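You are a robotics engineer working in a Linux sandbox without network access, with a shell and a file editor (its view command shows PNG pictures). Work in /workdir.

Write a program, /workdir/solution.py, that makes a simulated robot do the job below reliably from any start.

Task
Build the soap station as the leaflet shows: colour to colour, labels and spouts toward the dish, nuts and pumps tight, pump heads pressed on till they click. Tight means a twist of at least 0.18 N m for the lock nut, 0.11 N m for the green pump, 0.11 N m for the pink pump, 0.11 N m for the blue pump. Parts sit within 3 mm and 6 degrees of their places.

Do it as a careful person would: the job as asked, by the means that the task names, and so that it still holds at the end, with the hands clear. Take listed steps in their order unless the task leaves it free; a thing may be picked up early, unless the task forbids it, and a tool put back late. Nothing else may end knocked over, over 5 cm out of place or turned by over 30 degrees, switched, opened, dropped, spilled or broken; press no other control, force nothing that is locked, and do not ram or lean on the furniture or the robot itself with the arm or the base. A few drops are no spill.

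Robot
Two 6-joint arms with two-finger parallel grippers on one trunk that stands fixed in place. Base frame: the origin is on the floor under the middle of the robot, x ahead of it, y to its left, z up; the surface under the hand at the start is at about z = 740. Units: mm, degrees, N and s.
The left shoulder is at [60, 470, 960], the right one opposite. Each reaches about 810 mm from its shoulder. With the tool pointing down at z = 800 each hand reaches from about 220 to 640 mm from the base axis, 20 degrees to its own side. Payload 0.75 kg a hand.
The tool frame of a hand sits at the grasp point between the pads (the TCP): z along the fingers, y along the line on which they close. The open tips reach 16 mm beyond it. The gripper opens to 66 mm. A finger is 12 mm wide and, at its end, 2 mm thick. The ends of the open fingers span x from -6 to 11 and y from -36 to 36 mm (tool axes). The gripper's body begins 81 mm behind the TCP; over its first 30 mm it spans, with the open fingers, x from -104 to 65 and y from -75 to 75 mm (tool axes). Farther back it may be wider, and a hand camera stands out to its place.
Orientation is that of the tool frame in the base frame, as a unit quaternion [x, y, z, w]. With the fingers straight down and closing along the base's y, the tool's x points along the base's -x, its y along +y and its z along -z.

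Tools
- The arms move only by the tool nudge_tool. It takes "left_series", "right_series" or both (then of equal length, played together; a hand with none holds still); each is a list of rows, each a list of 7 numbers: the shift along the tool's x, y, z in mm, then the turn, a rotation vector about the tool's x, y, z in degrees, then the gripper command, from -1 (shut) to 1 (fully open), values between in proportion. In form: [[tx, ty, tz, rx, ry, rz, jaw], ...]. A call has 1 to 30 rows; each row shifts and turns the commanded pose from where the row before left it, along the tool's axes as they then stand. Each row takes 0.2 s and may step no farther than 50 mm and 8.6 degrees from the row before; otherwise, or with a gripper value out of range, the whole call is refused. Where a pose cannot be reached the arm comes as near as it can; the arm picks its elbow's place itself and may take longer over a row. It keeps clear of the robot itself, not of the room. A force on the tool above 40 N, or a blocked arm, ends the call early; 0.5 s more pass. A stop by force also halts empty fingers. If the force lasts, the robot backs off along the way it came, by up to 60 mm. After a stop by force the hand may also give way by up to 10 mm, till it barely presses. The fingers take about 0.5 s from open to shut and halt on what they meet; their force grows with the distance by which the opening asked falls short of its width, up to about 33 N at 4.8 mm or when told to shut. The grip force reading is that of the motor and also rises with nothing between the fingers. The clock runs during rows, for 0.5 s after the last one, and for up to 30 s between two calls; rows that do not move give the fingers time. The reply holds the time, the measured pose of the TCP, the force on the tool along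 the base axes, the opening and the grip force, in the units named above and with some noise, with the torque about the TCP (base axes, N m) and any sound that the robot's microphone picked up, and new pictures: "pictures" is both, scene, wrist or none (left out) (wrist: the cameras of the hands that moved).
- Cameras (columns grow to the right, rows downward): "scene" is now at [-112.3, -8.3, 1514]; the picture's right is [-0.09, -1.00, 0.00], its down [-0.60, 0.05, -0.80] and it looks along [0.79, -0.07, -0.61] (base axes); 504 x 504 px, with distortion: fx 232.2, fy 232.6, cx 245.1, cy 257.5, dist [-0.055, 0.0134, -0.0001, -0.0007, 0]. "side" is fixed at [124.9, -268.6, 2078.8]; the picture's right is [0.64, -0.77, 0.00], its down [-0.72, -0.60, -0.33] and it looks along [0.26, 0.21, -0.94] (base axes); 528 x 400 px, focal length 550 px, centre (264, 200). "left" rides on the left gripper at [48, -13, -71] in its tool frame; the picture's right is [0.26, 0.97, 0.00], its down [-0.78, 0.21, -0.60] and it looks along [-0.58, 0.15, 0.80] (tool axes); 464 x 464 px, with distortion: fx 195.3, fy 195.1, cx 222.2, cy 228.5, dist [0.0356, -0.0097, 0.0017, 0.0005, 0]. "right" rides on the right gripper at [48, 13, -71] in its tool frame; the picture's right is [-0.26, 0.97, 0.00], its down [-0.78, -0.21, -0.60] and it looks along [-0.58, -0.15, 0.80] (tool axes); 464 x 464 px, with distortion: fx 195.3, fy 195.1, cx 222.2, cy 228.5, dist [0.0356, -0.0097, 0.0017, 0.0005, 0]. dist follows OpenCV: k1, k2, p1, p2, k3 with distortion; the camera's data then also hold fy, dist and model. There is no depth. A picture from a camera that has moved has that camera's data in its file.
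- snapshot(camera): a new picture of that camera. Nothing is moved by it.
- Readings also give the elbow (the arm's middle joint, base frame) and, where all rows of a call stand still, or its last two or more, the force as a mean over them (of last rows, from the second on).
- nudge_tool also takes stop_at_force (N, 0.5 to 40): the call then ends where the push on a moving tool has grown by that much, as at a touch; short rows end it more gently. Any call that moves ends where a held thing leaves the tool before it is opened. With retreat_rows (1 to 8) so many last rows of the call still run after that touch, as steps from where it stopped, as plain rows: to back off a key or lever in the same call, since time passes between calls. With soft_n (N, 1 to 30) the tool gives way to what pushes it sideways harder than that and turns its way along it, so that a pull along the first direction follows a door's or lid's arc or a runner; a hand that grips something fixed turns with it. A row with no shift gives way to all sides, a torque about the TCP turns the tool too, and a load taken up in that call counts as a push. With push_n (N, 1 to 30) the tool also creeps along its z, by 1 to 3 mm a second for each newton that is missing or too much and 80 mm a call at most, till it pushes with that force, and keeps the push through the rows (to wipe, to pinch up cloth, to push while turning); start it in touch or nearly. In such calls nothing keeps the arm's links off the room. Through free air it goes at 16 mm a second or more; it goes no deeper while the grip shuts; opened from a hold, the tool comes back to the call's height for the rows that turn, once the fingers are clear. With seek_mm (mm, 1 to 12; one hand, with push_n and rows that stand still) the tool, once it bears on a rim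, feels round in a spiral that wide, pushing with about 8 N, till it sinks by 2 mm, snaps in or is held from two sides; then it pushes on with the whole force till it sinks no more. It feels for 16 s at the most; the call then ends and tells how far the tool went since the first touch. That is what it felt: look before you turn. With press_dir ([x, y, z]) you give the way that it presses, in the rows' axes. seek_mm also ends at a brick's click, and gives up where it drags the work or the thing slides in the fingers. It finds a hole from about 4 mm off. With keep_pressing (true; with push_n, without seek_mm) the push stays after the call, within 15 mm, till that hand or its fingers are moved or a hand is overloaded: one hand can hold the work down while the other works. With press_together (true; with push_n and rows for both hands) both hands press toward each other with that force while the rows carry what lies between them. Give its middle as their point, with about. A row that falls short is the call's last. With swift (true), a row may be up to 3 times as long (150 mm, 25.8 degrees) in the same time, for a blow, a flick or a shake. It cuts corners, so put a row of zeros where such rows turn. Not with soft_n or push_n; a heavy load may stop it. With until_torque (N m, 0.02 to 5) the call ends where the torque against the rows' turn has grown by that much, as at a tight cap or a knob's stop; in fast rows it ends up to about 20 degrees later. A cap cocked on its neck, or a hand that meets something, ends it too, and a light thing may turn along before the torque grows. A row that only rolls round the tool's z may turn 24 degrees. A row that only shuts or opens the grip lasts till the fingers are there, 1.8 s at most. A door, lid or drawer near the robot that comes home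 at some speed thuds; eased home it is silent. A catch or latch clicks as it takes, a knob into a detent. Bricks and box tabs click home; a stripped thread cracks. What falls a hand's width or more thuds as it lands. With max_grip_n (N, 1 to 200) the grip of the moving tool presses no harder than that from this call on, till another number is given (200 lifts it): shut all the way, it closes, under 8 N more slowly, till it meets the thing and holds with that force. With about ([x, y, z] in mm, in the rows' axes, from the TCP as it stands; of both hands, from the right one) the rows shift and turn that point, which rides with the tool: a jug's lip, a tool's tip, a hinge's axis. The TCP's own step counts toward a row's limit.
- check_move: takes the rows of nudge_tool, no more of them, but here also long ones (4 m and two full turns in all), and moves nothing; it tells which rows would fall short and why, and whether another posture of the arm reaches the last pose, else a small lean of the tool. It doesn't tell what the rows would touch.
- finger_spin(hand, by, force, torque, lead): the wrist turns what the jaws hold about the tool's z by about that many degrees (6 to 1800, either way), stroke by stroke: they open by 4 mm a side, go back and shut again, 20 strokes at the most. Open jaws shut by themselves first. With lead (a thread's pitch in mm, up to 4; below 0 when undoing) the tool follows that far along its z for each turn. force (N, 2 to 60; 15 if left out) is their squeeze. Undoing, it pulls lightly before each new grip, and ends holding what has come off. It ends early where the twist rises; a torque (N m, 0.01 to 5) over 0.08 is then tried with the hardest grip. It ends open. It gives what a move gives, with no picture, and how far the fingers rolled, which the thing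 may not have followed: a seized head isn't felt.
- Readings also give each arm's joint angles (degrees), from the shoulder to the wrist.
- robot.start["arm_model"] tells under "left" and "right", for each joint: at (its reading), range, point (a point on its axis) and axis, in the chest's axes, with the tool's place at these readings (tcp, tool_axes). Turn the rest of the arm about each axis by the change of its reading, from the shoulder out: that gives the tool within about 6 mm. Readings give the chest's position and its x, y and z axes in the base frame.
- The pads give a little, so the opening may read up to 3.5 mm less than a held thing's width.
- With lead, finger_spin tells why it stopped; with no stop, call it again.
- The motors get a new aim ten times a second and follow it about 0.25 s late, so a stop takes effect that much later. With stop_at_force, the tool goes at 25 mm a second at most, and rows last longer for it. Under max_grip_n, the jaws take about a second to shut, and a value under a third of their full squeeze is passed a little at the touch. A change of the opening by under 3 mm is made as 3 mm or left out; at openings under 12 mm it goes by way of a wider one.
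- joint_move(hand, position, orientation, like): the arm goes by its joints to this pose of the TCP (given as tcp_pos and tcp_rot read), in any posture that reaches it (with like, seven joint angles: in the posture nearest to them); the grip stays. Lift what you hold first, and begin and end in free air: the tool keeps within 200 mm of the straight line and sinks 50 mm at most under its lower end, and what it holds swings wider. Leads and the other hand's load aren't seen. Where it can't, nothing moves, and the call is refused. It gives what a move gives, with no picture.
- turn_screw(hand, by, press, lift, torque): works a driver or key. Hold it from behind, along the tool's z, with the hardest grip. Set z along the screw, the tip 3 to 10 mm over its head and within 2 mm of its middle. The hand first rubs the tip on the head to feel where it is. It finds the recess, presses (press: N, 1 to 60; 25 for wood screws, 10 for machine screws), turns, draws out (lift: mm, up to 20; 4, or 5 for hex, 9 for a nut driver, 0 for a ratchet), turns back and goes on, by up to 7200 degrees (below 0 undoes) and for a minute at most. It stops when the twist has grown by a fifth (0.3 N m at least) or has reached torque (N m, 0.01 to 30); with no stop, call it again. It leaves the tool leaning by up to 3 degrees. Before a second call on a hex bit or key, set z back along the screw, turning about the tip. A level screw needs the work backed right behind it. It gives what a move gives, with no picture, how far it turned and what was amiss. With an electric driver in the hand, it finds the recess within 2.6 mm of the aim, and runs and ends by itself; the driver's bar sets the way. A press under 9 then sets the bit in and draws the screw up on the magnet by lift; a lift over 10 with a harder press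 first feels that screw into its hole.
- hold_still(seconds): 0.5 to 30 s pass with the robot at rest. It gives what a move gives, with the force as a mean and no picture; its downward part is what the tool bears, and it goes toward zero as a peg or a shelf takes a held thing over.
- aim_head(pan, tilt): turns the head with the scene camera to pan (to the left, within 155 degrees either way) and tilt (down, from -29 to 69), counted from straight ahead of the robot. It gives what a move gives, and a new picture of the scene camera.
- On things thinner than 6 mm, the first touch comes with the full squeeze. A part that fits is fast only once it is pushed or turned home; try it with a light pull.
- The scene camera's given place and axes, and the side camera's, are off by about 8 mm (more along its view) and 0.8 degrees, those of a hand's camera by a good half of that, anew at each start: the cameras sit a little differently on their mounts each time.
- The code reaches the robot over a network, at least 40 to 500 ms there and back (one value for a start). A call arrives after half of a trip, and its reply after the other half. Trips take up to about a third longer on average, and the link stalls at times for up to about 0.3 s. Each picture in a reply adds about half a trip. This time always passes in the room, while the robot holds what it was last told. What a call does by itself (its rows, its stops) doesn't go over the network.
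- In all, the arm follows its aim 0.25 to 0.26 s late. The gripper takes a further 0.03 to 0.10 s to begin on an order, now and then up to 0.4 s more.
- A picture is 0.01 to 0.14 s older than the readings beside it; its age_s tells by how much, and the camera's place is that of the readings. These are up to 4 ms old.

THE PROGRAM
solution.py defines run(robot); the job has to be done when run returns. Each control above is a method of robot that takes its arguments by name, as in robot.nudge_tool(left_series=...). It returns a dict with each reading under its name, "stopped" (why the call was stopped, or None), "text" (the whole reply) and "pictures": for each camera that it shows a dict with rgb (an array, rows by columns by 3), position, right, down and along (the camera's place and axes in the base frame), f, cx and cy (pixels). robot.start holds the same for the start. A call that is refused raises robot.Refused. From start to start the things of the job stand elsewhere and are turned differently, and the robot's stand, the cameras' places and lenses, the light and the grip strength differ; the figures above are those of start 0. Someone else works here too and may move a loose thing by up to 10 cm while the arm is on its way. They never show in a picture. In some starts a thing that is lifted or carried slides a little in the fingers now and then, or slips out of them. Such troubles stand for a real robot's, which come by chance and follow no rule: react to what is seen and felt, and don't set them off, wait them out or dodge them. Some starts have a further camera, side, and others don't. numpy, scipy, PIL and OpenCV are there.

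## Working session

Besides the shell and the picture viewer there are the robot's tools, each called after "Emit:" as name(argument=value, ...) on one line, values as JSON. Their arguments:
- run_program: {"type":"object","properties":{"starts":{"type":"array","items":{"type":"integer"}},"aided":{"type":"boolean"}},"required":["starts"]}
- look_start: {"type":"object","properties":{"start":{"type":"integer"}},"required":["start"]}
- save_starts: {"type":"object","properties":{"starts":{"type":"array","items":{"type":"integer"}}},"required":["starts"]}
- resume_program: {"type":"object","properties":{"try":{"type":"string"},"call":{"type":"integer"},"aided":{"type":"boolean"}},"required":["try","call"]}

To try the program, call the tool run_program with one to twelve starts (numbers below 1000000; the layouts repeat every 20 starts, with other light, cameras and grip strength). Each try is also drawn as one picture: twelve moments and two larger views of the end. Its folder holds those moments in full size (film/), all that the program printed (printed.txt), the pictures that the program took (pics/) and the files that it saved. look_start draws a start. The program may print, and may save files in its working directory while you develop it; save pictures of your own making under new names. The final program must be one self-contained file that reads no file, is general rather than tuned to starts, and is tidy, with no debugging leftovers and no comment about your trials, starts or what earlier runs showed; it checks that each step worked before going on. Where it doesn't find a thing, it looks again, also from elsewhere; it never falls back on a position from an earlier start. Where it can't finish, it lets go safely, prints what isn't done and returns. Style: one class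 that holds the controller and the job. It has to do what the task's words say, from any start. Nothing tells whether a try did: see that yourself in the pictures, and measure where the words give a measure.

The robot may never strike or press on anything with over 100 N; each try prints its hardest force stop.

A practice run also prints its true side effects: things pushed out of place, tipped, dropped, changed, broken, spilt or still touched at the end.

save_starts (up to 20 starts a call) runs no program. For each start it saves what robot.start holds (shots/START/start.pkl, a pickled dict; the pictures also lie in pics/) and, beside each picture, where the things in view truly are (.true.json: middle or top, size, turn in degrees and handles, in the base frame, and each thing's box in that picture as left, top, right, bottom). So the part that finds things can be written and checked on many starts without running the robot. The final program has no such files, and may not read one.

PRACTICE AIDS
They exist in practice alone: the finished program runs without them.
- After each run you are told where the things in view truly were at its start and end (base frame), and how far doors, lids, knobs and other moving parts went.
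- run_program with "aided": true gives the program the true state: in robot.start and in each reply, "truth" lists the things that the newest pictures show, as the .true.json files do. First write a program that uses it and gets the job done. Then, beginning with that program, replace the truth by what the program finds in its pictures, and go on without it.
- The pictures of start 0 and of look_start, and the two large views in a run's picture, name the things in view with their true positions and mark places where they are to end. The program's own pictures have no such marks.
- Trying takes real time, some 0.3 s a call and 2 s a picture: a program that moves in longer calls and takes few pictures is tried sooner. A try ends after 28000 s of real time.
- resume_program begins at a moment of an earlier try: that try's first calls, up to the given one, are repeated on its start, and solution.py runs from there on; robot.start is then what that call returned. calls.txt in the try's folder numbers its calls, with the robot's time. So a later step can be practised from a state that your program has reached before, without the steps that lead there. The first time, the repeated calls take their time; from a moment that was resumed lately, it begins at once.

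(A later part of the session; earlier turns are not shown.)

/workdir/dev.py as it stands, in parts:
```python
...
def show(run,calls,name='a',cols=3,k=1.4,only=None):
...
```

Emit:
run_program(starts=[183,188,191,186,199,180,197,195], aided=true)

```text
start 183: the program ran to its end; ended at 334 s after 95 calls; force stops 0; side effects: none; picture: runs/028_start183/film.png
truly, at the start (base frame, mm): soap station stand middle [581.0, 72.0, 800.0], turned -2.0 degrees; drip dish middle [526.0, -150.0, 752.0], turned 0.0 degrees; drip grid middle [526.0, -225.0, 754.0], turned 0.0 degrees; lock bar middle [576.0, -297.0, 760.0], turned 0.0 degrees; green pump bottle middle [612.0, 251.0, 800.0], turned -90.0 degrees; pink pump bottle middle [633.0, 401.0, 800.0], turned -176.0 degrees; blue pump bottle middle [612.0, 325.0, 800.0], turned -90.0 degrees; lock nut middle [646.0, -155.0, 753.0], turned -90.0 degrees; lock nut middle [652.0, -205.0, 753.0], turned -132.0 degrees; green pump middle [540.0, 325.0, 802.0], turned -90.0 degrees; green pump head middle [467.0, 250.0, 753.0], turned -25.0 degrees; pink pump middle [540.0, 251.0, 802.0], turned -90.0 degrees; pink pump head middle [467.0, 324.0, 753.0], turned -25.0 degrees; blue pump middle [540.0, 399.0, 802.0], turned -90.0 degrees; blue pump head middle [467.0, 398.0, 753.0], turned -25.0 degrees; pump bottle tray middle [576.0, 325.0, 779.0], turned -90.0 degrees
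truly, at the end (base frame, mm): soap station stand middle [528.0, -19.0, 800.0], turned 6.0 degrees; drip dish middle [540.0, -177.0, 752.0], turned 0.0 degrees; drip grid middle [526.0, -225.0, 754.0], turned 0.0 degrees; lock bar middle [576.0, -297.0, 760.0], turned 0.0 degrees; green pump bottle middle [612.0, 251.0, 800.0], turned -90.0 degrees; pink pump bottle middle [633.0, 401.0, 800.0], turned -176.0 degrees; blue pump bottle middle [612.0, 325.0, 800.0], turned -90.0 degrees; lock nut middle [646.0, -155.0, 753.0], turned -90.0 degrees; lock nut middle [652.0, -205.0, 753.0], turned -131.0 degrees; green pump middle [540.0, 325.0, 802.0], turned -90.0 degrees; green pump head middle [467.0, 250.0, 753.0], turned -25.0 degrees; pink pump middle [540.0, 251.0, 802.0], turned -90.0 degrees; pink pump head middle [467.0, 324.0, 753.0], turned -25.0 degrees; blue pump middle [540.0, 399.0, 802.0], turned -90.0 degrees; blue pump head middle [467.0, 398.0, 753.0], turned -25.0 degrees; pump bottle tray middle [576.0, 325.0, 779.0], turned -90.0 degrees
Stopped: the dish was tried too often
Not done: put dish, put grid, put green bottle, put pink bottle, put blue bottle, put bar, put nut 1, put nut 2, screw nut 1, screw nut 2, put green pump, screw green pump, put pink pump, screw pink pump, put blue pump, screw blue pump, put green head, press green head, put pink head, press pink head, put blue head, press blue head.

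start 188: the program ran to its end; ended at 1790 s after 811 calls; force stops 0; side effects: none; picture: runs/028_start188/film.png
truly, at the start (base frame, mm): soap station stand middle [602.0, 104.0, 800.0], turned 124.0 degrees; drip dish middle [526.0, -100.0, 752.0], turned 0.0 degrees; drip grid middle [526.0, -175.0, 754.0], turned 0.0 degrees; lock bar middle [576.0, -247.0, 760.0], turned 0.0 degrees; green pump bottle middle [612.0, 301.0, 800.0], turned -90.0 degrees; pink pump bottle middle [612.0, 449.0, 800.0], turned -90.0 degrees; blue pump bottle middle [628.0, 367.0, 800.0], turned -157.0 degrees; lock nut middle [668.0, -108.0, 753.0], turned -26.0 degrees; lock nut middle [655.0, -189.0, 753.0], turned -76.0 degrees; green pump middle [540.0, 375.0, 802.0], turned -90.0 degrees; green pump head middle [467.0, 300.0, 753.0], turned -25.0 degrees; pink pump middle [540.0, 301.0, 802.0], turned -90.0 degrees; pink pump head middle [467.0, 374.0, 753.0], turned -25.0 degrees; blue pump middle [540.0, 449.0, 802.0], turned -90.0 degrees; blue pump head middle [467.0, 448.0, 753.0], turned -25.0 degrees; soap stand tray middle [576.0, -175.0, 748.0], turned -90.0 degrees
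truly, at the end (base frame, mm): soap station stand middle [462.0, 132.0, 800.0], turned 85.0 degrees; drip dish middle [496.0, 128.0, 760.0], turned 85.0 degrees; drip grid middle [497.0, 128.0, 766.0], turned 85.0 degrees; lock bar middle [428.0, 134.0, 841.0], turned 85.0 degrees; green pump bottle middle [422.0, 77.0, 808.0], turned 85.0 degrees; pink pump bottle middle [428.0, 134.0, 808.0], turned 85.0 degrees; blue pump bottle middle [433.0, 191.0, 808.0], turned 85.0 degrees; lock nut middle [418.0, 29.0, 855.0], turned 10.0 degrees; lock nut middle [436.0, 240.0, 855.0], turned 122.0 degrees; green pump middle [422.0, 77.0, 833.0], turned -109.0 degrees; green pump head middle [443.0, 76.0, 885.0], turned 87.0 degrees; pink pump middle [428.0, 134.0, 833.0], turned -109.0 degrees; pink pump head middle [449.0, 133.0, 886.0], turned 85.0 degrees; blue pump middle [433.0, 191.0, 833.0], turned -123.0 degrees; blue pump head middle [454.0, 187.0, 885.0], turned 79.0 degrees; pump bottle tray middle [573.0, 378.0, 779.0], turned -89.0 degrees
The soap station is built.

start 191: the program ran to its end; ended at 3250 s after 1082 calls; force stops 1, the hardest at 40 N; side effects: none; picture: runs/028_start191/film.png
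truly, at the start (base frame, mm): soap station stand middle [572.0, 84.0, 800.0], turned -89.0 degrees; drip dish middle [526.0, -100.0, 752.0], turned 0.0 degrees; drip grid middle [539.0, -171.0, 754.0], turned -4.0 degrees; lock bar middle [576.0, -247.0, 760.0], turned 0.0 degrees; green pump bottle middle [612.0, 301.0, 800.0], turned -90.0 degrees; pink pump bottle middle [612.0, 449.0, 800.0], turned -90.0 degrees; blue pump bottle middle [639.0, 372.0, 800.0], turned 116.0 degrees; lock nut middle [646.0, -105.0, 753.0], turned -90.0 degrees; lock nut middle [646.0, -173.0, 753.0], turned -90.0 degrees; green pump middle [566.0, 357.0, 759.0], turned -124.0 degrees; green pump head middle [467.0, 300.0, 753.0], turned -25.0 degrees; pink pump middle [540.0, 301.0, 802.0], turned -90.0 degrees; pink pump head middle [467.0, 374.0, 753.0], turned -25.0 degrees; blue pump middle [540.0, 449.0, 802.0], turned -90.0 degrees; blue pump head middle [467.0, 448.0, 753.0], turned -25.0 degrees; soap stand tray middle [576.0, -175.0, 748.0], turned -90.0 degrees
truly, at the end (base frame, mm): soap station stand middle [408.0, 114.0, 802.0], turned 67.0 degrees; drip dish middle [448.0, 100.0, 774.0], turned -113.0 degrees; drip grid middle [445.0, 99.0, 779.0], turned -113.0 degrees; lock bar middle [363.0, 128.0, 832.0], turned 67.0 degrees; green pump bottle middle [352.0, 77.0, 793.0], turned 67.0 degrees; pink pump bottle middle [374.0, 128.0, 800.0], turned 67.0 degrees; blue pump bottle middle [396.0, 180.0, 807.0], turned 67.0 degrees; lock nut middle [399.0, 225.0, 865.0], turned -123.0 degrees; lock nut middle [317.0, 32.0, 835.0], turned 89.0 degrees; green pump middle [564.0, 360.0, 759.0], turned 125.0 degrees; green pump head middle [467.0, 300.0, 753.0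], turned -25.0 degrees; pink pump middle [540.0, 301.0, 802.0], turned -90.0 degrees; pink pump head middle [467.0, 374.0, 753.0], turned -25.0 degrees; blue pump middle [540.0, 449.0, 802.0], turned -90.0 degrees; blue pump head middle [467.0, 448.0, 753.0], turned -25.0 degrees; pump bottle tray middle [576.0, 375.0, 779.0], turned -90.0 degrees
Stopped: the nut 1 was tried too often
Not done: screw nut 1, screw nut 2, put pink pump, screw pink pump, put blue pump, screw blue pump, put green pump, screw green pump, put green head, press green head, put pink head, press pink head, put blue head, press blue head.

start 186: the program ran to its end; ended at 1664 s after 730 calls; force stops 0; side effects: none; picture: runs/028_start186/film.png
truly, at the start (base frame, mm): soap station stand middle [475.0, 128.0, 800.0], turned 87.0 degrees; drip dish middle [426.0, -50.0, 752.0], turned 0.0 degrees; drip grid middle [426.0, -125.0, 754.0], turned 0.0 degrees; lock bar middle [476.0, -197.0, 760.0], turned 0.0 degrees; green pump bottle middle [512.0, 351.0, 800.0], turned -90.0 degrees; pink pump bottle middle [512.0, 499.0, 800.0], turned -90.0 degrees; blue pump bottle middle [512.0, 425.0, 800.0], turned -90.0 degrees; lock nut middle [546.0, -55.0, 753.0], turned -90.0 degrees; lock nut middle [527.0, -105.0, 753.0], turned -172.0 degrees; green pump middle [440.0, 425.0, 802.0], turned -90.0 degrees; green pump head middle [367.0, 350.0, 753.0], turned -25.0 degrees; pink pump middle [440.0, 351.0, 802.0], turned -90.0 degrees; pink pump head middle [367.0, 424.0, 753.0], turned -25.0 degrees; blue pump middle [569.0, 498.0, 759.0], turned 85.0 degrees; blue pump head middle [367.0, 498.0, 753.0], turned -25.0 degrees; soap stand tray middle [476.0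, -125.0, 748.0], turned -90.0 degrees
truly, at the end (base frame, mm): soap station stand middle [383.0, 150.0, 800.0], turned -130.0 degrees; drip dish middle [358.0, 172.0, 760.0], turned 50.0 degrees; drip grid middle [358.0, 172.0, 766.0], turned 50.0 degrees; lock bar middle [409.0, 128.0, 841.0], turned 50.0 degrees; green pump bottle middle [446.0, 172.0, 808.0], turned -130.0 degrees; pink pump bottle middle [409.0, 127.0, 808.0], turned -130.0 degrees; blue pump bottle middle [373.0, 84.0, 808.0], turned -130.0 degrees; lock nut middle [478.0, 209.0, 855.0], turned 48.0 degrees; lock nut middle [341.0, 47.0, 855.0], turned 160.0 degrees; green pump middle [446.0, 172.0, 833.0], turned -152.0 degrees; green pump head middle [430.0, 186.0, 885.0], turned -130.0 degrees; pink pump middle [409.0, 127.0, 833.0], turned -144.0 degrees; pink pump head middle [393.0, 141.0, 885.0], turned -130.0 degrees; blue pump middle [373.0, 84.0, 833.0], turned 170.0 degrees; blue pump head middle [357.0, 97.0, 886.0], turned -131.0 degrees; pump bottle tray middle [473.0, 427.0, 779.0], turned -89.0 degrees
The soap station is built.

start 199: the program ran to its end; ended at 1473 s after 657 calls; force stops 0; side effects: none; picture: runs/028_start199/film.png
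truly, at the start (base frame, mm): soap station stand middle [445.0, 40.0, 800.0], turned -172.0 degrees; drip dish middle [389.0, -153.0, 752.0], turned -7.0 degrees; drip grid middle [380.0, -227.0, 754.0], turned -7.0 degrees; lock bar middle [420.0, -305.0, 760.0], turned -7.0 degrees; green pump bottle middle [462.0, 251.0, 800.0], turned -90.0 degrees; pink pump bottle middle [462.0, 399.0, 800.0], turned -90.0 degrees; blue pump bottle middle [479.0, 317.0, 800.0], turned 171.0 degrees; lock nut middle [508.0, -173.0, 753.0], turned -97.0 degrees; lock nut middle [485.0, -244.0, 753.0], turned -71.0 degrees; green pump middle [412.0, 323.0, 759.0], turned 132.0 degrees; green pump head middle [317.0, 250.0, 753.0], turned -25.0 degrees; pink pump middle [390.0, 251.0, 802.0], turned -90.0 degrees; pink pump head middle [317.0, 324.0, 753.0], turned -25.0 degrees; blue pump middle [390.0, 399.0, 802.0], turned -90.0 degrees; blue pump head middle [317.0, 398.0, 753.0], turned -25.0 degrees; pump bottle tray middle [426.0, 325.0, 779.0], turned -90.0 degrees
truly, at the end (base frame, mm): soap station stand middle [330.0, 35.0, 800.0], turned 85.0 degrees; drip dish middle [365.0, 31.0, 760.0], turned 85.0 degrees; drip grid middle [364.0, 30.0, 766.0], turned 85.0 degrees; lock bar middle [295.0, 38.0, 841.0], turned 84.0 degrees; green pump bottle middle [291.0, -19.0, 808.0], turned 85.0 degrees; pink pump bottle middle [295.0, 37.0, 808.0], turned 84.0 degrees; blue pump bottle middle [301.0, 94.0, 808.0], turned 84.0 degrees; lock nut middle [305.0, 143.0, 855.0], turned -18.0 degrees; lock nut middle [286.0, -68.0, 855.0], turned -51.0 degrees; green pump middle [384.0, 314.0, 759.0], turned -160.0 degrees; green pump head middle [316.0, 250.0, 753.0],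 turned -25.0 degrees; pink pump middle [295.0, 37.0, 833.0], turned -127.0 degrees; pink pump head middle [316.0, 324.0, 753.0], turned -25.0 degrees; blue pump middle [301.0, 94.0, 833.0], turned -141.0 degrees; blue pump head middle [316.0, 398.0, 753.0], turned -25.0 degrees; pump bottle tray middle [425.0, 326.0, 779.0], turned -90.0 degrees
Stopped: the green pump was tried too often
Not done: put green pump, screw green pump, put green head, press green head, put pink head, press pink head, put blue head, press blue head.

start 180: the program ran to its end; ended at 2215 s after 920 calls; force stops 0; side effects: none; picture: runs/028_start180/film.png
truly, at the start (base frame, mm): soap station stand middle [522.0, 3.0, 800.0], turned 177.0 degrees; drip dish middle [488.0, -204.0, 752.0], turned -4.0 degrees; drip grid middle [484.0, -279.0, 754.0], turned -4.0 degrees; lock bar middle [529.0, -354.0, 760.0], turned -4.0 degrees; green pump bottle middle [562.0, 201.0, 800.0], turned -90.0 degrees; pink pump bottle middle [562.0, 349.0, 800.0], turned -90.0 degrees; blue pump bottle middle [562.0, 275.0, 800.0], turned -90.0 degrees; lock nut middle [608.0, -216.0, 753.0], turned -94.0 degrees; lock nut middle [604.0, -284.0, 753.0], turned -94.0 degrees; green pump middle [490.0, 275.0, 802.0], turned -90.0 degrees; green pump head middle [417.0, 200.0, 753.0], turned -25.0 degrees; pink pump middle [490.0, 201.0, 802.0], turned -90.0 degrees; pink pump head middle [417.0, 274.0, 753.0], turned -25.0 degrees; blue pump middle [490.0, 349.0, 802.0], turned -90.0 degrees; blue pump head middle [417.0, 348.0, 753.0], turned -25.0 degrees; pump bottle tray middle [526.0, 275.0, 779.0], turned -90.0 degrees
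truly, at the end (base frame, mm): soap station stand middle [440.0, 42.0, 800.0], turned 89.0 degrees; drip dish middle [475.0, 40.0, 760.0], turned 89.0 degrees; drip grid middle [475.0, 41.0, 766.0], turned -91.0 degrees; lock bar middle [405.0, 42.0, 841.0], turned 89.0 degrees; green pump bottle middle [404.0, -15.0, 808.0], turned 89.0 degrees; pink pump bottle middle [405.0, 42.0, 808.0], turned 88.0 degrees; blue pump bottle middle [406.0, 99.0, 808.0], turned 88.0 degrees; lock nut middle [403.0, -64.0, 855.0], turned -114.0 degrees; lock nut middle [407.0, 148.0, 855.0], turned -10.0 degrees; green pump middle [404.0, -15.0, 833.0], turned -137.0 degrees; green pump head middle [627.0, 247.0, 753.0], turned -146.0 degrees; pink pump middle [405.0, 42.0, 833.0], turned -63.0 degrees; pink pump head middle [415.0, 276.0, 753.0], turned -26.0 degrees; blue pump middle [406.0, 99.0, 833.0], turned -122.0 degrees; blue pump head middle [416.0, 350.0, 753.0], turned -26.0 degrees; pump bottle tray middle [524.0, 276.0, 779.0], turned -91.0 degrees
Stopped: the green head was tried too often
Not done: put green head, press green head, put pink head, press pink head, put blue head, press blue head.

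start 197: the program ran to its end; ended at 1728 s after 795 calls; force stops 0; side effects: none; picture: runs/028_start197/film.png
truly, at the start (base frame, mm): soap station stand middle [561.0, 53.0, 800.0], turned 73.0 degrees; drip dish middle [476.0, -150.0, 752.0], turned 0.0 degrees; drip grid middle [476.0, -225.0, 754.0], turned 0.0 degrees; lock bar middle [526.0, -297.0, 760.0], turned 0.0 degrees; green pump bottle middle [562.0, 251.0, 800.0], turned -90.0 degrees; pink pump bottle middle [562.0, 399.0, 800.0], turned -90.0 degrees; blue pump bottle middle [562.0, 325.0, 800.0], turned -90.0 degrees; lock nut middle [579.0, -129.0, 753.0], turned -13.0 degrees; lock nut middle [596.0, -223.0, 753.0], turned -90.0 degrees; green pump middle [490.0, 325.0, 802.0], turned -90.0 degrees; green pump head middle [417.0, 250.0, 753.0], turned -25.0 degrees; pink pump middle [490.0, 251.0, 802.0], turned -90.0 degrees; pink pump head middle [417.0, 324.0, 753.0], turned -25.0 degrees; blue pump middle [490.0, 399.0, 802.0], turned -90.0 degrees; blue pump head middle [417.0, 398.0, 753.0], turned -25.0 degrees; pump bottle tray middle [526.0, 325.0, 779.0], turned -90.0 degrees
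truly, at the end (base frame, mm): soap station stand middle [425.0, 42.0, 800.0], turned 85.0 degrees; drip dish middle [458.0, 39.0, 760.0], turned 85.0 degrees; drip grid middle [458.0, 39.0, 766.0], turned 85.0 degrees; lock bar middle [390.0, 44.0, 841.0], turned 84.0 degrees; green pump bottle middle [384.0, -11.0, 808.0], turned 85.0 degrees; pink pump bottle middle [390.0, 44.0, 808.0], turned 85.0 degrees; blue pump bottle middle [395.0, 102.0, 808.0], turned 85.0 degrees; lock nut middle [380.0, -61.0, 855.0], turned -51.0 degrees; lock nut middle [399.0, 150.0, 855.0], turned -7.0 degrees; green pump middle [384.0, -11.0, 833.0], turned -104.0 degrees; green pump head middle [405.0, -17.0, 886.0], turned 75.0 degrees; pink pump middle [390.0, 44.0, 833.0], turned -127.0 degrees; pink pump head middle [410.0, 46.0, 887.0], turned 94.0 degrees; blue pump middle [395.0, 102.0, 833.0], turned -125.0 degrees; blue pump head middle [416.0, 100.0, 885.0], turned 85.0 degrees; pump bottle tray middle [524.0, 326.0, 779.0], turned -90.0 degrees
The soap station is built.

start 195: the program ran to its end; ended at 1611 s after 724 calls; force stops 0; side effects: none; picture: runs/028_start195/film.png
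truly, at the start (base frame, mm): soap station stand middle [523.0, 45.0, 800.0], turned 20.0 degrees; drip dish middle [483.0, -154.0, 752.0], turned -7.0 degrees; drip grid middle [474.0, -228.0, 754.0], turned -7.0 degrees; lock bar middle [515.0, -306.0, 760.0], turned -7.0 degrees; green pump bottle middle [562.0, 251.0, 800.0], turned -90.0 degrees; pink pump bottle middle [576.0, 402.0, 800.0], turned -116.0 degrees; blue pump bottle middle [562.0, 325.0, 800.0], turned -90.0 degrees; lock nut middle [612.0, -182.0, 753.0], turned -180.0 degrees; lock nut middle [584.0, -227.0, 753.0], turned 96.0 degrees; green pump middle [490.0, 325.0, 802.0], turned -90.0 degrees; green pump head middle [417.0, 250.0, 753.0], turned -25.0 degrees; pink pump middle [490.0, 251.0, 802.0], turned -90.0 degrees; pink pump head middle [417.0, 324.0, 753.0], turned -25.0 degrees; blue pump middle [490.0, 399.0, 802.0], turned -90.0 degrees; blue pump head middle [417.0, 398.0, 753.0], turned -25.0 degrees; pump bottle tray middle [526.0, 325.0, 779.0], turned -90.0 degrees
truly, at the end (base frame, mm): soap station stand middle [429.0, 67.0, 800.0], turned 78.0 degrees; drip dish middle [463.0, 60.0, 760.0], turned 78.0 degrees; drip grid middle [464.0, 59.0, 766.0], turned 78.0 degrees; lock bar middle [396.0, 74.0, 841.0], turned 78.0 degrees; green pump bottle middle [383.0, 19.0, 808.0], turned 78.0 degrees; pink pump bottle middle [396.0, 73.0, 808.0], turned 78.0 degrees; blue pump bottle middle [407.0, 130.0, 808.0], turned 78.0 degrees; lock nut middle [417.0, 178.0, 855.0], turned 149.0 degrees; lock nut middle [373.0, -30.0, 855.0], turned 97.0 degrees; green pump middle [383.0, 19.0, 833.0], turned -102.0 degrees; green pump head middle [403.0, 10.0, 886.0], turned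 67.0 degrees; pink pump middle [396.0, 73.0, 833.0], turned -100.0 degrees; pink pump head middle [417.0, 69.0, 884.0], turned 79.0 degrees; blue pump middle [407.0, 130.0, 833.0], turned -116.0 degrees; blue pump head middle [428.0, 126.0, 885.0], turned 80.0 degrees; pump bottle tray middle [523.0, 326.0, 779.0], turned -89.0 degrees
The soap station is built.
```

```bash
cd /workdir && for r in 197 195 188 186; do echo == $r; grep -n "head" runs/028_start$r/trace.txt | grep "plan\|truth\|TROUBLE\|confirm\|relay" | cut -d: -f2- | cut -c1-150; done
```

```text
== 197
685 1501.3 relay green head 1.524011449146609 left -20 [598.46 389.62 744.     0.     0.    20.25]
704 1553.1   truth green pump head [ 361.  -144.5    4.   -65. ]
704 1553.1 plan green head 0.7103923318154326 left 20
732 1599.0   truth green pump head [-55.5  36.1 136.  -10. ]
732 1599.0 plan pink head 1.2390170159598477 left 10
766 1669.4   truth pink pump head [ -0.7  36.5 135.    9. ]
766 1669.4 plan blue head 1.3815842182457223 left 0
788 1708.8   truth blue pump head [ 57.   35.5 136.    0. ]
791 1718.7 confirm green head share 0.57 [ 0.69 -0.09  0.47 -0.71  0.21 -9.4 ] share 0.56 [ 0.77  0.13  0.36  0.77 -0.04 -9.44]
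791 1718.7 confirm pink head share 0.55 [-0.13  0.16  1.36 -1.67  0.82  6.34] share 0.59 [-0.44 -0.42  1.28 -3.7   1.79  8.17]
791 1718.7 confirm blue head share 0.66 [ 0.34 -0.54  0.33  0.29  0.25 -0.39] share 0.70 [-1.15 -0.41  0.37  0.77  7.69 -1.13]
791 1718.7   truth blue pump head [ 57.   35.5 136.    0. ]
== 195
614 1396.8 plan green head 2.4136989112177165 left 0
648 1455.7   truth green pump head [-56.5  36.9 138.  -11. ]
659 1472.0   truth green pump head [-56.5  36.9 135.  -11. ]
659 1472.0 plan pink head 1.1106966771690048 left 10
690 1540.3   truth pink pump head [ -1.1  34.6 133.    1. ]
690 1540.3 plan blue head 0.9477212780224871 left 10
716 1585.4   truth blue pump head [ 56.8  34.7 135.    2. ]
719 1599.0 confirm green head share 0.64 [  0.63   0.01   1.18  -1.47   0.55 -10.93] share 0.65 [  0.46  -0.12   1.07  -1.47   1.25 -11.02]
719 1599.0 confirm pink head share 0.67 [-0.36 -0.8   0.89  3.62  0.42  1.07] share 0.68 [-0.3  -0.83  0.89  3.65  0.22  1.11]
719 1599.0 confirm blue head share 0.71 [ 0.34 -0.71  0.84  2.6   0.08  1.37] share 0.71 [ 0.43 -0.87  0.75  2.6  -0.26  1.39]
719 1599.0   truth blue pump head [ 56.8  34.7 135.    2. ]
== 188
716 1609.8 plan green head 1.196897745741674 left 10
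741 1657.3   truth green pump head [-58.2  35.5 136.    2. ]
741 1657.3 plan pink head 0.5813652160161753 left -10
768 1707.0   truth pink pump head [ -0.1  34.5 136.    0. ]
768 1707.0 plan blue head 1.5636311201071236 left -10
803 1767.5   truth blue pump head [ 56.3  34.1 135.   -6. ]
806 1778.4 confirm green head share 0.65 [-0.77  0.14  0.77  0.8  -1.05  1.4 ] share 0.64 [-0.41  0.18  0.75  0.81 -2.64  1.49]
806 1778.4 confirm pink head share 0.81 [-0.08 -0.92  0.91  0.34  0.26 -0.12] share 0.81 [-0.21 -0.88  0.91  0.32  0.64 -0.15]
806 1778.4 confirm blue head share 0.65 [ 0.06 -0.84  0.55  1.25 -0.02 -5.11] share 0.67 [ 1.03 -1.46  0.44  1.27 -2.58 -5.23]
806 1778.4   truth blue pump head [ 56.3  34.1 135.   -6. ]
== 186
634 1462.0 plan green head 1.2850621494125316 left 10
664 1515.4   truth green pump head [-57.8  34.4 136.   -0. ]
664 1515.4 plan pink head 1.3454988395075205 left 0
696 1587.5   truth pink pump head [  0.5  34.9 134.   -0. ]
696 1587.5 plan blue head 1.3358272571714584 left -10
722 1638.0   truth blue pump head [ 57.7  35.6 137.   -1. ]
725 1651.4 confirm green head share 0.61 [-0.73 -0.49  0.58  0.5  -0.54  0.03] share 0.62 [-0.73 -0.24  0.62  0.7  -1.07 -0.04]
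725 1651.4 confirm pink head share 0.76 [ 0.58  0.75  0.47  2.2  -0.32  0.12] share 0.77 [ 1.15  0.86  0.45  2.07 -2.88  0.35]
725 1651.4 confirm blue head share 0.66 [0.58 0.34 1.44 0.66 0.47 0.01] share 0.67 [0.34 0.45 1.4  0.66 0.99 0.12]
725 1651.4   truth blue pump head [ 57.7  35.6 137.   -1. ]
```

```bash
cd /workdir && python tr.py 028_start197 712 766 | grep -v "fit stand\|fit green pump\|fit pink pump\|fit bar" | cut -c1-150
```

```text
713 gripped green head 22 of 22.8 [0.1 -0.4 0.2 0 -0.1 0.1]
719 hover [1.8 1.2 14.5 0.5 -0.5 0.2] >9.3 >8.5 >7.7 >7.4
724 down [-3 -2.2 7.3 -0.1 0.4 -0.2]
725 press 4 [-58.7 32.9 147.4] [-5.2, 10.3, 9.1]
726 press 8 [-58.3 33.8 146.3] [-2.9, 8.1, 11.4]
727 press 12 [-58.8 33.5 145.8] [6.1, -5.1, 18.1]
728 press 16 [-58.1 34.4 145.2] [2.9, -1.2, 18.7]
729 nudge_tool {'heard': 'snap'}
729 press 20 [-56.5 37 136.5] [7, -8.9, 19.9]
732 fit green head SLID share 0.79 n 93 off 3.5 [0.2 0.9 2.2 -1 0.5 -9.5]
732 left [0.7 0.8 2.1 -1 0.5 -9.4]
732 ===== put green head
732 truth green pump head [-55.5 36.1 136 -10]
732 plan pink head 1.2 left 10
740 gripped pink head 21.9 of 22.8 [0.7 0.2 0.2 -0.2 0.3 0.1]
748 hover [0 -0.4 11.4 0.4 0.7 -0.3] >9.3 >8.4 >8.3 >7.8
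753 down [-1.9 -0.5 8.1 -0.1 0.3 0.2]
754 nudge_tool {'the left tool went since the first touch': [-3, 4.6, -2.8]}
755 sought [2 2 5.2 -0.8 1.1 -0.1]
756 down [2.8 4.5 5.4 0.2 0.5 0.1]
757 press 4 [3.4 38.1 146] [-4, 7.2, -0.2]
758 press 8 [3.5 38.1 145.9] [3.6, -0.6, 6.5]
759 press 12 [3.3 38.1 145.6] [6.5, -6.8, 11.9]
760 press 16 [2.9 38.2 145.4] [1.2, 1.5, 13.6]
761 press 20 [2.7 38.6 144.8] [6.1, -3, 17.2]
762 press 24 [2.1 39.8 142.5] [5.6, -3, 18.4]
763 nudge_tool {'heard': 'snap'}
763 press 28 [1.8 41.6 136.2] [13, -14.7, 20.7]
766 left [0.5 0.2 0.1 -0.4 0.3 0.2]
766 ===== put pink head
766 truth pink pump head [-0.7 36.5 135 9]
766 plan blue head 1.4 left 0
```

```bash
cd /workdir && python tr.py 028_start195 626 659 | grep -v "fit stand\|fit green pump\|fit pink pump\|fit bar" | cut -c1-150;  python tr.py 028_start188 782 803 | grep -v "fit " | cut -c1-150; cat tr.py
```

```text
629 fit green head BAD share 0.43 n 26 off 0.5 [0.1 0 0 0 0 0.1]
630 fit green head SLID share 0.61 n 42 off 1.2 [-0.9 -1.4 -0.8 3.3 -2 0.9]
632 hover [-0.4 -0.6 15.9 0.6 -0.3 -0.2] >11.8 >8.7 >7.5 >5.9
637 down [0.9 0.6 6.6 0 -0.2 0]
638 press 4 [-55.5 36.2 146.9] [9.4, -11.4, 2.8]
639 press 8 [-55.5 36.3 145.9] [8.4, -12.2, 6.3]
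640 press 12 [-55 36.3 145.4] [8.6, -11.3, 9.1]
641 press 16 [-54.7 36.7 144.8] [-1, 3.6, 6]
642 press 20 [-54.6 36.6 144.6] [5.7, -7.1, 14.1]
643 press 24 [-54.6 36.6 144.4] [7.3, -9.4, 18.3]
644 press 28 [-54.1 37.5 142] [8.4, -10.6, 19.6]
645 press 32 [-52.8 39.5 137.6] [3.1, -4.4, 18.6]
648 left [0.3 0.1 5 -0.9 0 -10.2]
648 ===== put green head
648 truth green pump head [-56.5 36.9 138 -11]
651 fit green head BAD share 0.26 n 8 off 0.2 [0 0.1 0.1 -0.1 -0.1 0]
653 press 4 [-55.6 35.4 158.5] [-1.9, 1.9, 8.4]
654 press 8 [-55.2 35.3 158.6] [-5, 6.1, 10.5]
655 press 12 [-55.3 35.1 158.2] [-2.3, 3.2, 16.3]
656 press 16 [-55.2 35 158.1] [-0.3, -0.4, 19.8]
657 nudge_tool {'heard': 'snap'}
657 press 20 [-54.2 36.3 154.8] [1.8, -3.1, 21.6]
659 fit green head BAD share 0.45 n 19 off 1.1 [0.3 0 0.1 0.1 0.3 -0.1]
659 ===== press green head
659 truth green pump head [-56.5 36.9 135 -11]
659 plan pink head 1.1 left 10
787 hover [-1 -1.1 16.1 -0.7 -0.3 -0.2] >14.6 >9.2 >7.6 >5.8
792 down [-0.7 -1.8 6.1 -0.2 -0.3 0]
793 press 4 [57.9 33.9 145.9] [-0.8, -0.3, 0.8]
794 press 8 [57.4 33.4 145.6] [5.1, -5.1, 5.7]
795 press 12 [58.1 34.4 144.7] [-3, -0.6, 5.5]
796 press 16 [58 33.8 144.4] [3.3, -2.8, 11.5]
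797 press 20 [58.4 34.2 144.2] [-0.3, -0.1, 13.8]
798 press 24 [58.5 34.3 143.8] [-1.4, -0.3, 16.4]
799 press 28 [58.4 34.1 143.6] [0.6, -1.9, 19.7]
800 nudge_tool {'heard': 'snap'}
800 press 32 [58.5 35.9 136.8] [0, -1.8, 16.9]
803 left [-0.5 -1.1 0 -0.7 -0.2 -5.2]
803 ===== put blue head
803 truth blue pump head [56.3 34.1 135 -6]
import sys,re
run=sys.argv[1]; a=int(sys.argv[2]) if len(sys.argv)>2 else 0; b=int(sys.argv[3]) if len(sys.argv)>3 else 99999; mode=sys.argv[4] if len(sys.argv)>4 else ''
out=[]
for l in open(f'/workdir/runs/{run}/trace.txt'):
    w=l.split()
    if not w: continue
    if not w[0].isdigit(): out.append(l.rstrip()[:160]); continue
    if not a<=int(w[0])<=b or 'stops so far' in l: continue
    t=' '.join(w[2:]); t=re.sub(r'-?\d+\.\d*(e-?\d+)?',lambda m:('%.2f'%float(m[0]) if 'share' in t[:m.start()][-7:] or 'torque' in t or 'twist' in t else '%.1f'%float(m[0])).replace('.0 ',' '),t); t=re.sub(r'-?0\.0\b','0',t).replace('[ ','[').replace(' ]',']'); t=re.sub(r'\.0\b','',t)
    if w[2]=='fit' and (' ok ' in t and 'f' not in mode or 'fingers' in t): continue
    if w[2] in('locate','label') and int(w[0])<30: continue
    if 's' in mode and w[2] not in ('TROUBLE','STOPPED','truth','relay','drag','plan','twist','confirm','REFUSED','cpu','locate'): continue
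    if w[2]=="sunk" and out and "v" not in mode: out[-1]+=' >'+t[5:].strip('[]').split()[2]; continue
    if w[2]=='lag' and 'v' not in mode: out[-1]+=' '+t[4:]; continue
    if w[2]=="roll" and out and "v" not in mode: out[-1]+=' %s:%s'%(w[3].split('.')[0],w[5][:4]); continue
    out.append(w[0]+' '+t[:150])
print('\n'.join(out))
```

```bash
cd /workdir && grep -H "truth.*head" runs/02[3-7]*/trace.txt | awk -F'truth' '{split($1,a,"[/: ]+"); print a[2],a[4],$2}' | tr -s ' ' | sed 's/pump head//' | awk '{k=$1; $1=""; s[k]=s[k] $0 " |"} END {for (k in s) print k, s[k]}' | sort | cut -c1-330
```

```text
023_start14  511 green [316.0, 201.0, 753.0] [744.0, 762.0] -25.0 | 532 green [339.0, -30.0, 891.0] [881.0, 900.0] 88.0 |
026_start140  756 green [ 282.3 -174.1 4. -64. ] | 781 green [-57.7 33.5 133. -0. ] | 793 green [-57.1 34.5 136. 1. ] | 822 pink [ -0.1 34.5 136. 1. ] | 846 pink [ 0.4 35.5 136. 1. ] | 870 pink [ -0. 36.5 135. 2. ] | 892 pink [ -0. 36.5 135. 2. ] | 913 pink [ -0. 36.5 135. 2. ] | 934 pink [ -0. 36.5 135. 2. ] |
026_start157  611 green [-57. 36.5 140. 2. ] | 633 green [-55.9 36.5 136. -1. ] | 644 green [-55.9 36.5 135. -1. ] | 665 pink [ -0.2 35.5 141. 0. ] | 678 pink [ 0.1 35.5 135. -1. ] | 699 blue [ 56.9 34.4 141. -3. ] | 710 blue [ 56.9 35.4 136. -3. ] | 713 blue [ 56.9 35.4 136. -3. ] |
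027_start161  679 green [-56.3 35.4 136. -0. ] | 702 pink [ 0.1 35.4 136. -1. ] | 729 blue [ 56.8 34.9 136. 1. ] | 732 blue [ 56.8 34.9 136. 1. ] |
027_start162  739 green [-57. 33.8 135. 2. ] | 766 pink [ 0.9 34.6 136. -2. ] | 794 blue [ 56.4 34.5 134. 1. ] | 797 blue [ 56.4 34.5 134. 1. ] |
027_start164  631 green [-56.9 34.7 133. 4. ] | 644 green [-56.9 34.7 136. 4. ] | 673 pink [ 0.5 34.6 136. 1. ] | 703 blue [ 56.6 35.5 133. 1. ] | 706 blue [ 56.6 35.5 133. 1. ] |
027_start170  749 green [-56.6 36.6 136. 1. ] | 779 pink [ 1. 35.6 136. -0. ] | 801 blue [ 57.5 35.5 134. -1. ] | 804 blue [ 57.5 35.5 134. -1. ] |
027_start176  665 green [-56.9 34.4 135. 3. ] | 691 pink [ -0.4 34.5 135. -1. ] | 716 blue [ 57.6 35.5 135. -1. ] | 719 blue [ 57.6 35.5 135. -1. ] |
```

```bash
cd /workdir && python tr.py 028_start183 26 95 | cut -c1-170 | head -70
```

```text
32 locate green bottle share 0.68 n 219 [612.3 251.1 746 0.3 -0.3 -87.7] 0
32 label green bottle [2 -0.9 0 -1.4]
32 locate pink bottle share 0.85 n 357 [632.7 400.3 745.4 0.3 -0.2 -176.5] 0
32 label pink bottle [2 -2.5 -0.4 0]
32 locate blue bottle share 0.73 n 238 [611.5 325.3 745.8 0.1 -0.1 91.5] 0
32 label blue bottle [0 -2 2.7 -0.7]
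32 locate green head share 0.68 n 293 [475.8 268.6 744 -0.1 0 -24.5] 0
32 locate pink head share 0.68 n 267 [475.6 342.7 744 -0.1 0.1 -24.7] 0
32 locate blue head share 0.62 n 240 [474.7 416.4 744.1 -0.1 0 -24.2] 0
32 locate green pump share 0.79 n 298 [539.6 324.7 818.4 0.1 -0.3 -0.2] 0
32 locate pink pump share 0.88 n 287 [539.7 250.8 818.5 0 0 0.7] 0
32 locate blue pump share 0.80 n 306 [539.4 399 818.5 0.2 -0.3 0] 0
32 locate parts tray share 0.93 n 328 [579.3 -225.6 736.2 -0.1 -0.1 0.1] 0
32 locate bar share 0.90 n 1067 [577.9 -297.1 755.9 0.2 -0.2 0.2] 0
32 locate dish share 0.97 n 361 [527.2 -150.4 745.4 0.3 -0.2 0.2] 0
32 locate grid share 0.89 n 636 [527.9 -225.2 744 0.1 0 0.2] 0
32 locate nut 1 share 0.74 n 182 [653.8 -204.8 743.8 0 -0.1 0] 0
32 locate nut 2 share 0.74 n 180 [647.4 -154.8 743.7 0 -0.1 0] 0
32 label green bottle [5.2 -2.5 0 -1.5]
32 label pink bottle [2 -3.8 -0.4 0]
32 label blue bottle [5.6 -3.2 0 -2]
32 ===== surveyed
32 drag left 30 40 [-100 40] 20 [581.9 72.3 740 0 0 -1.4] [532 -36.5 740 0 0 0] [532 -36.5 740 0 0 0]
41 gripped stand 40.2 of 40 [-1.5 0.1 0.9 -0.3 0.1 0.9]
42 hauled 3.5 [7.5 9.8 -4.9 0.1 0.1 0.7] 68 40.5 [-4.4, 13.2, 2.7]
43 hauled 4.7 [-7.8 -3.2 -7.7 0.2 0.6 -0.7] 66 41.7 [-4.8, 13.6, 0.3]
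44 hauled 4.1 [-2.9 2.3 -8.4 0.1 0.7 -0.1] 62 42 [-4.8, 15.3, 0.7]
50 dragged [526.3 -21.9 739.9 0 0 5.7]
50 plan dish 2.9 right 30
51 fit dish BAD share 0.34 n 30 off 2 [4.4 -2.3 0.6 -0.1 -0.2 -0.4]
51 TROUBLE the dish is not where it was
61 locate dish share 0.96 n 338 [537 -179.8 745.8 -0.2 -0.3 -0.4] 0
61 ===== put dish
61 truth drip dish [-4.6 -158.4 4 -6]
61 stuck dish
61 ===== put dish
61 truth drip dish [-4.6 -158.4 4 -6]
61 TROUBLE the dish cannot be moved to a better place
70 locate dish share 0.96 n 356 [537.3 -179.4 745.6 0.1 -0.4 -0.4] 0
70 ===== put dish
70 truth drip dish [-4.6 -158.4 4 -6]
70 TROUBLE the dish cannot be moved to a better place
80 locate dish share 0.94 n 295 [537.7 -179.5 745.6 0.7 -0.6 -0.3] 0
80 ===== put dish
80 truth drip dish [-4.6 -158.4 4 -6]
80 TROUBLE the dish cannot be moved to a better place
90 locate dish share 0.97 n 366 [537.8 -179.8 745.7 0.2 -0.3 -0.4] 0
90 ===== put dish
90 truth drip dish [-4.6 -158.4 4 -6]
90 TROUBLE the dish cannot be moved to a better place
95 cpu 65
```

```bash
cd /workdir && python tr.py 028_start180 0 2000 s | grep -v "truth\|twist\|confirm" | cut -c1-150 | tail -42
```

```text
31 locate parts tray share 0.93 n 335 [535.6 -281.5 736.9 -0.1 -0.1 176.4] 0
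31 locate bar share 0.94 n 997 [532.1 -352.7 756.3 0 -0.1 176.4] 0
31 locate dish share 0.97 n 378 [491.6 -203 745.6 -0.4 -0.5 176.3] 0
31 locate grid share 0.91 n 652 [487 -277.7 744.5 0.3 -0.1 176.4] 0
31 locate nut 1 share 0.78 n 178 [610.7 -215.5 744.2 0 -0.1 0] 0
31 locate nut 2 share 0.82 n 180 [606.4 -283.4 744.2 0 -0.2 0.1] 0
31 drag right 30 40 [100 40] 27 [525.1 3.4 740 0.1 0 176.7] [492.5 -17.5 740 0 0 116.9] [447.5 33.5 740 0 0 90]
50 drag right 30 40 [-100 40] 17 [492.4 -10.3 739.8 0.1 0.1 127.5] [447.5 33.5 740 0 0 90] [447.5 33.5 740 0 0 90]
67 plan dish 4.4 right 40
86 STOPPED nudge_tool stopped in row 2 (right hand): it sank and bears again, or is held from two sides; the commanded pose is now the measured one
99 STOPPED nudge_tool stopped in row 2 (right hand): it sank and bears again, or is held from two sides; the commanded pose is now the measured one
109 plan grid 5.2 right -30
135 plan green bottle 3.5 left -40
211 TROUBLE the green bottle does not go in
219 relay green bottle 2.6 left 0 [591.6 476.3 740 0 0 132.7]
227 plan green bottle 0.3 left 20
251 plan pink bottle 0.5 left -10
274 plan blue bottle 0.5 left 0
304 plan bar 3 right 20
334 plan nut 1 1.1 right 10
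354 plan nut 2 3.6 right 40
500 STOPPED nudge_tool stopped in row 3 (left hand): the torque grew by the amount asked; the commanded pose is now the measured one
507 plan green pump 1.2 left 20
561 plan pink pump 0.9 left 10
613 STOPPED nudge_tool stopped in row 8 (left hand): the torque grew by the amount asked; the commanded pose is now the measured one
617 plan blue pump 0.8 left 0
669 STOPPED nudge_tool stopped in row 8 (left hand): the torque grew by the amount asked; the commanded pose is now the measured one
677 relay green head 4.8 left -10 [615.9 291.1 744 0 0 19]
695 plan green head 0.8 left 20
707 STOPPED nudge_tool stopped in row 6 (left hand): the held thing left the tool; the commanded pose is now the measured one
707 TROUBLE the left arm was stopped: stopped in row 6 (left hand): the held thing left the tool; the commanded pose is now the measured one
717 locate green head share 0.56 n 225 [591.5 334.1 744.7 0.2 -0.8 -155.2] 0
717 plan green head 1.7 left 20
770 TROUBLE the green head does not go in
778 relay green head 1.2 left 0 [604.1 351.5 744 0 0 8.3]
785 plan green head 0.8 left 20
842 TROUBLE the green head does not go in
850 relay green head 1.3 left 0 [618.7 345.2 744 0 0 21.9]
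857 plan green head 0.9 left 20
908 TROUBLE the green head does not go in
911 relay green head 0.6 left 0 [614.2 267 744 0 0 30.4]
920 cpu 151
```

```bash
cd /workdir && python tr.py 028_start180 135 227 | cut -c1-170 | head -40; python tr.py 028_start180 695 770 | cut -c1-170 | head -50; python - <<'EOF'
from dev import *
show('028_start180',[704,712,714,722,726,730],cols=3,k=1.2)
EOF
```

```text
135 confirm grid share 0.78 [-0.3 -1.3 0.5 0.3 -0.2 0.1] share 0.78 [-0.4 -0.9 0.4 1.7 -0.2 0.1]
135 ===== put grid
135 truth drip grid [-0.4 -35 16 -179]
135 plan green bottle 3.5 left -40
144 gripped green bottle 20.2 of 22 [0 1.5 -0.6 -0.5 0.2 -0.5]
151 hover [0.6 -0.2 24.3 0.1 0.3 0.2] >24.3 >24.1 >23.7
159 hover [0.3 -0.4 23.7 -0.3 0.1 0] >23.5 >23.5 >23.4
167 hover [-1.3 0.8 27.2 -0.1 -0.6 0.1] >25.9 >25.9 >25.8 >25.8
174 hover [1 -1.2 25.8 0 -0.1 0.1] >23.6 >23.6 >23.4 >23.4
181 hover [0.1 1.6 25.6 -0.1 0.1 -0.1] >25.2 >24.9 >24.8
189 hover [0.9 -1.1 24.9 -0.3 -0.6 -0.2] >24.4 >24.2 >24.1
197 hover [2 -0.6 24.7 -0.5 -0.6 0.1] >24.1 >24 >23.9
205 fit green bottle SLID share 0.66 n 29 off 0.9 [2.5 -0.3 2 0.1 -1.2 0.6]
207 hover [2.5 -1 27.4 0 -0.7 0.1] >27.8 >27.8 >27.6
211 TROUBLE the green bottle does not go in
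217 fit green bottle SLID share 0.83 n 32 off 2 [3.2 -4.8 -6 -3.1 -2.2 -0.7]
218 fit green bottle SLID share 0.69 n 29 off 1.8 [-10.3 7.1 2 4.1 6 1.2]
219 ===== put green bottle
219 truth green pump bottle [81.5 -27.6 91 -167]
219 relay green bottle 2.6 left 0 [591.6 476.3 740 0 0 132.7]
221 fit green bottle SLID share 0.69 n 36 off 1.6 [-3.5 1 -2.6 0.5 1.9 1.7]
227 ===== put green bottle
227 truth green pump bottle [438.4 -134.4 0 45]
227 plan green bottle 0.3 left 20
695 ===== put green head
695 truth green pump head [251.3 -167.6 4 -70]
695 plan green head 0.8 left 20
705 gripped green head 21.4 of 22.8 [-0.4 1.4 -0.3 -0.8 -0.1 0.4]
707 STOPPED nudge_tool stopped in row 6 (left hand): the held thing left the tool; the commanded pose is now the measured one
707 TROUBLE the left arm was stopped: stopped in row 6 (left hand): the held thing left the tool; the commanded pose is now the measured one
717 locate green head share 0.56 n 225 [591.5 334.1 744.7 0.2 -0.8 -155.2] 0
717 ===== put green head
717 truth green pump head [333.3 -127.5 4 -68]
717 plan green head 1.7 left 20
726 gripped green head 21.9 of 22.8 [-0.1 -0.2 -0.4 -0.2 -0.3 0.2]
732 hover [0 0.2 14.5 0.1 0.3 0.1] >14 >13.9 >13.9
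736 nudge_tool {'the left tool went since the first touch': [1.3, -1.3, -0.8]}
737 sought [-3.3 -3.2 13 -0.6 0.8 -0.9]
740 fit green head BAD share 0.34 n 24 off 1.2 [-0.1 1.2 -0.1 -0.3 0 -0.1]
742 fit green head BAD share 0.29 n 20 off 0.5 [0 0 -0.2 0 0 0]
743 fit green head BAD share 0.31 n 22 off 0.6 [0 0 -0.2 0.1 0 0]
743 hover [0.7 0.6 14.8 0.2 0.1 0.1] >12.9 >12.7 >12.7 >12.6
748 nudge_tool {'the left tool went since the first touch': [3.2, -0.6, -0.3]}
749 sought [-0.7 -3.9 12.6 -0.9 1.1 -0.6]
752 fit green head BAD share 0.25 n 17 off 0.7 [0 0.1 -0.2 0 0 0]
753 fit green head BAD share 0.20 n 14 off 1 [0 0.2 -0.3 0.1 0 0]
754 fit green head BAD share 0.25 n 17 off 0.6 [0 0 -0.3 0.1 0 0]
754 hover [-0.8 0.1 15.4 0.4 0.1 -0.2] >12.7 >12.7 >12.4 >12.5
759 nudge_tool {'the left tool went since the first touch': [2.6, -0.1, -0.2]}
760 sought [-3 -4.1 12.7 -1 1.6 0.1]
763 fit green head BAD share 0.30 n 21 off 1.2 [0 1.3 0 -0.4 -0.1 -0.1]
763 hover [1 -0.7 16.1 0.1 0 -0.1] >12.8 >12.7 >12.9 >12.8
768 nudge_tool {'the left tool went since the first touch': [-2.1, 1.7, 0.1]}
769 sought [0.7 1.8 12.8 -1.1 0.3 0.1]
770 TROUBLE the green head does not go inTraceback (most recent call last):
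  File "<stdin>", line 2, in <module>
  File "/workdir/dev.py", line 75, in show
    sheet(name,ims,cols,1,True,calls)
    ~~~~~^^^^^^^^^^^^^^^^^^^^^^^^^^^^
  File "/workdir/tools.py", line 26, in sheet
    save(name,np.vstack([np.hstack(o[i:i+cols]) for i in range(0,len(o),cols)]),k)
                         ~~~~~~~~~^^^^^^^^^^^^^
    return _nx.concatenate(arrs, 1, dtype=dtype, casting=casting)
           ~~~~~~~~~~~~~~~^^^^^^^^^^^^^^^^^^^^^^^^^^^^^^^^^^^^^^^
ValueError: all the input array dimensions except for the concatenation axis must match exactly, but along dimension 0, the array at index 0 has size 557 and the array at index 2 has size 556
```

```bash
cd /workdir && sed -n 60,100p dev.py; sed -n 15,30p tools.py
```

```text
    L=getlog(run); ims=[]
    calls=[next(k for k in range(c,c+50) if isinstance(L.calls[k-1][2],dict) and L.calls[k-1][2]['pictures']) for c in calls]
    for c in calls:
        F=[f for f in L.fits if f['call']==c]
        if not F:
            cam=list(L.calls[c-1][2]['pictures'])[0]; ims.append(cv2.resize(picture(L,c,cam)['rgb'].copy(),(int(464*k),)*2)); continue
        v=fitview(L,F[-1]); im=cv2.resize(v.rgb.clip(0,255).astype('uint8'),None,fx=k,fy=k,interpolation=cv2.INTER_CUBIC)
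        for f in {f['name']:f for f in F}.values():
            if f['name']=='fingers' or only is not None and f['name'] not in only: continue
            s=project_edges(v,model_of(f['name']),f['pose'],others(f,f['name']))
            if s is None: continue
            o,pl=find_edges(v,s,2)
            for (u,w),a,b in zip(s.uv,o,pl): cv2.circle(im,(int((u+.5)*k),int((w+.5)*k)),1 if k>1.3 else 0,((0,255,255) if f['good'] else (255,255,0)) if b>.2 and abs(a)<1 else (255,0,0),-1)
        cv2.drawContours(im,cv2.findContours(cv2.resize((v.covered>.5).astype('uint8'),im.shape[:2]),0,1)[0],-1,(160,120,0),1)
        ims.append(im)
    sheet(name,ims,cols,1,True,calls)

exec(compile(open('/workdir/dev_tail.py').read(),'dev_tail.py','exec'))
def offline(run,cls=None):
    L=getlog(run); job=(cls or Dev)(Record(start=L.start)); return L,job
def views_of(L,job,first=0,last=9999):
    for i,(n,a,r) in enumerate(L.calls):
        if not isinstance(r,dict) or not first<=i+1<=last or 'time_s' not in r: continue
        job.read(r)
        for arm in job.arms:
            if arm.name in r['pictures']:
                v=make_view(picture(L,i+1,arm.name)); v.arm=arm; v.q=arm.q; v.call=i+1; v.width=arm.width; job.cover(v)
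                job.renew(job.jitter,(.2,.2,.2,.08,.08,.08)); job.loosen(arm.slot[:6],.015); yield v
def closeups(run,items,cols=4,size=330,name='a'):
    """items: (call, thing)"""
    L=getlog(run); ims=[]
    for c,n in items:
        f=[f for f in L.fits if f['call']==c and f['name']==n][-1]; v=fitview(L,f)
        ims.append(draw(v,[(model_of(n),f['pose'])],3,True,others(f,n),size))
    sheet(name,ims,cols,1,True,[c for c,n in items])
    K=np.array([[p['f'],0,p['cx']],[0,p.get('fy',p['f']),p['cy']],[0,0,1]])
    n=cv2.undistortPoints(uv,K,np.asarray(p.get('dist',np.zeros(5)),float)).reshape(-1,2)
    return n[:,:1]*p['right']+n[:,1:]*p['down']+p['along']
def onz(p,uv,z):
    r=rays(p,uv); return p['position']+r*((z-p['position'][2])/r[:,2:])
def sheet(name,l,cols=3,k=1.4,flip=True,labels=None):
    o=[]
    for i,im in enumerate(l):
        im=np.ascontiguousarray(im[::-1,::-1] if flip else im).copy()
        cv2.putText(im,str(labels[i] if labels is not None else i),(5,20),0,0.6,(255,255,0),2); o.append(im)
    while len(o)%cols: o.append(o[0]*0)
    save(name,np.vstack([np.hstack(o[i:i+cols]) for i in range(0,len(o),cols)]),k)
def zoom(name,rgb,x0,y0,x1,y1,k=5,grid=20,ret=False):
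    c=cv2.resize(rgb[y0:y1,x0:x1],None,fx=k,fy=k,interpolation=cv2.INTER_CUBIC)
    if grid:
      for x in range((x0//grid+1)*grid,x1,grid):
```

```bash
cd /workdir && sed -i "s/ims.append(im)$/ims.append(cv2.resize(im,(int(464*k),)*2))/" dev.py && python - <<'EOF'
from dev import *
show('028_start180',[144,150,173,704,706,725,731,742,753],cols=3,k=1.1)
EOF
```

```text
(no output)
```

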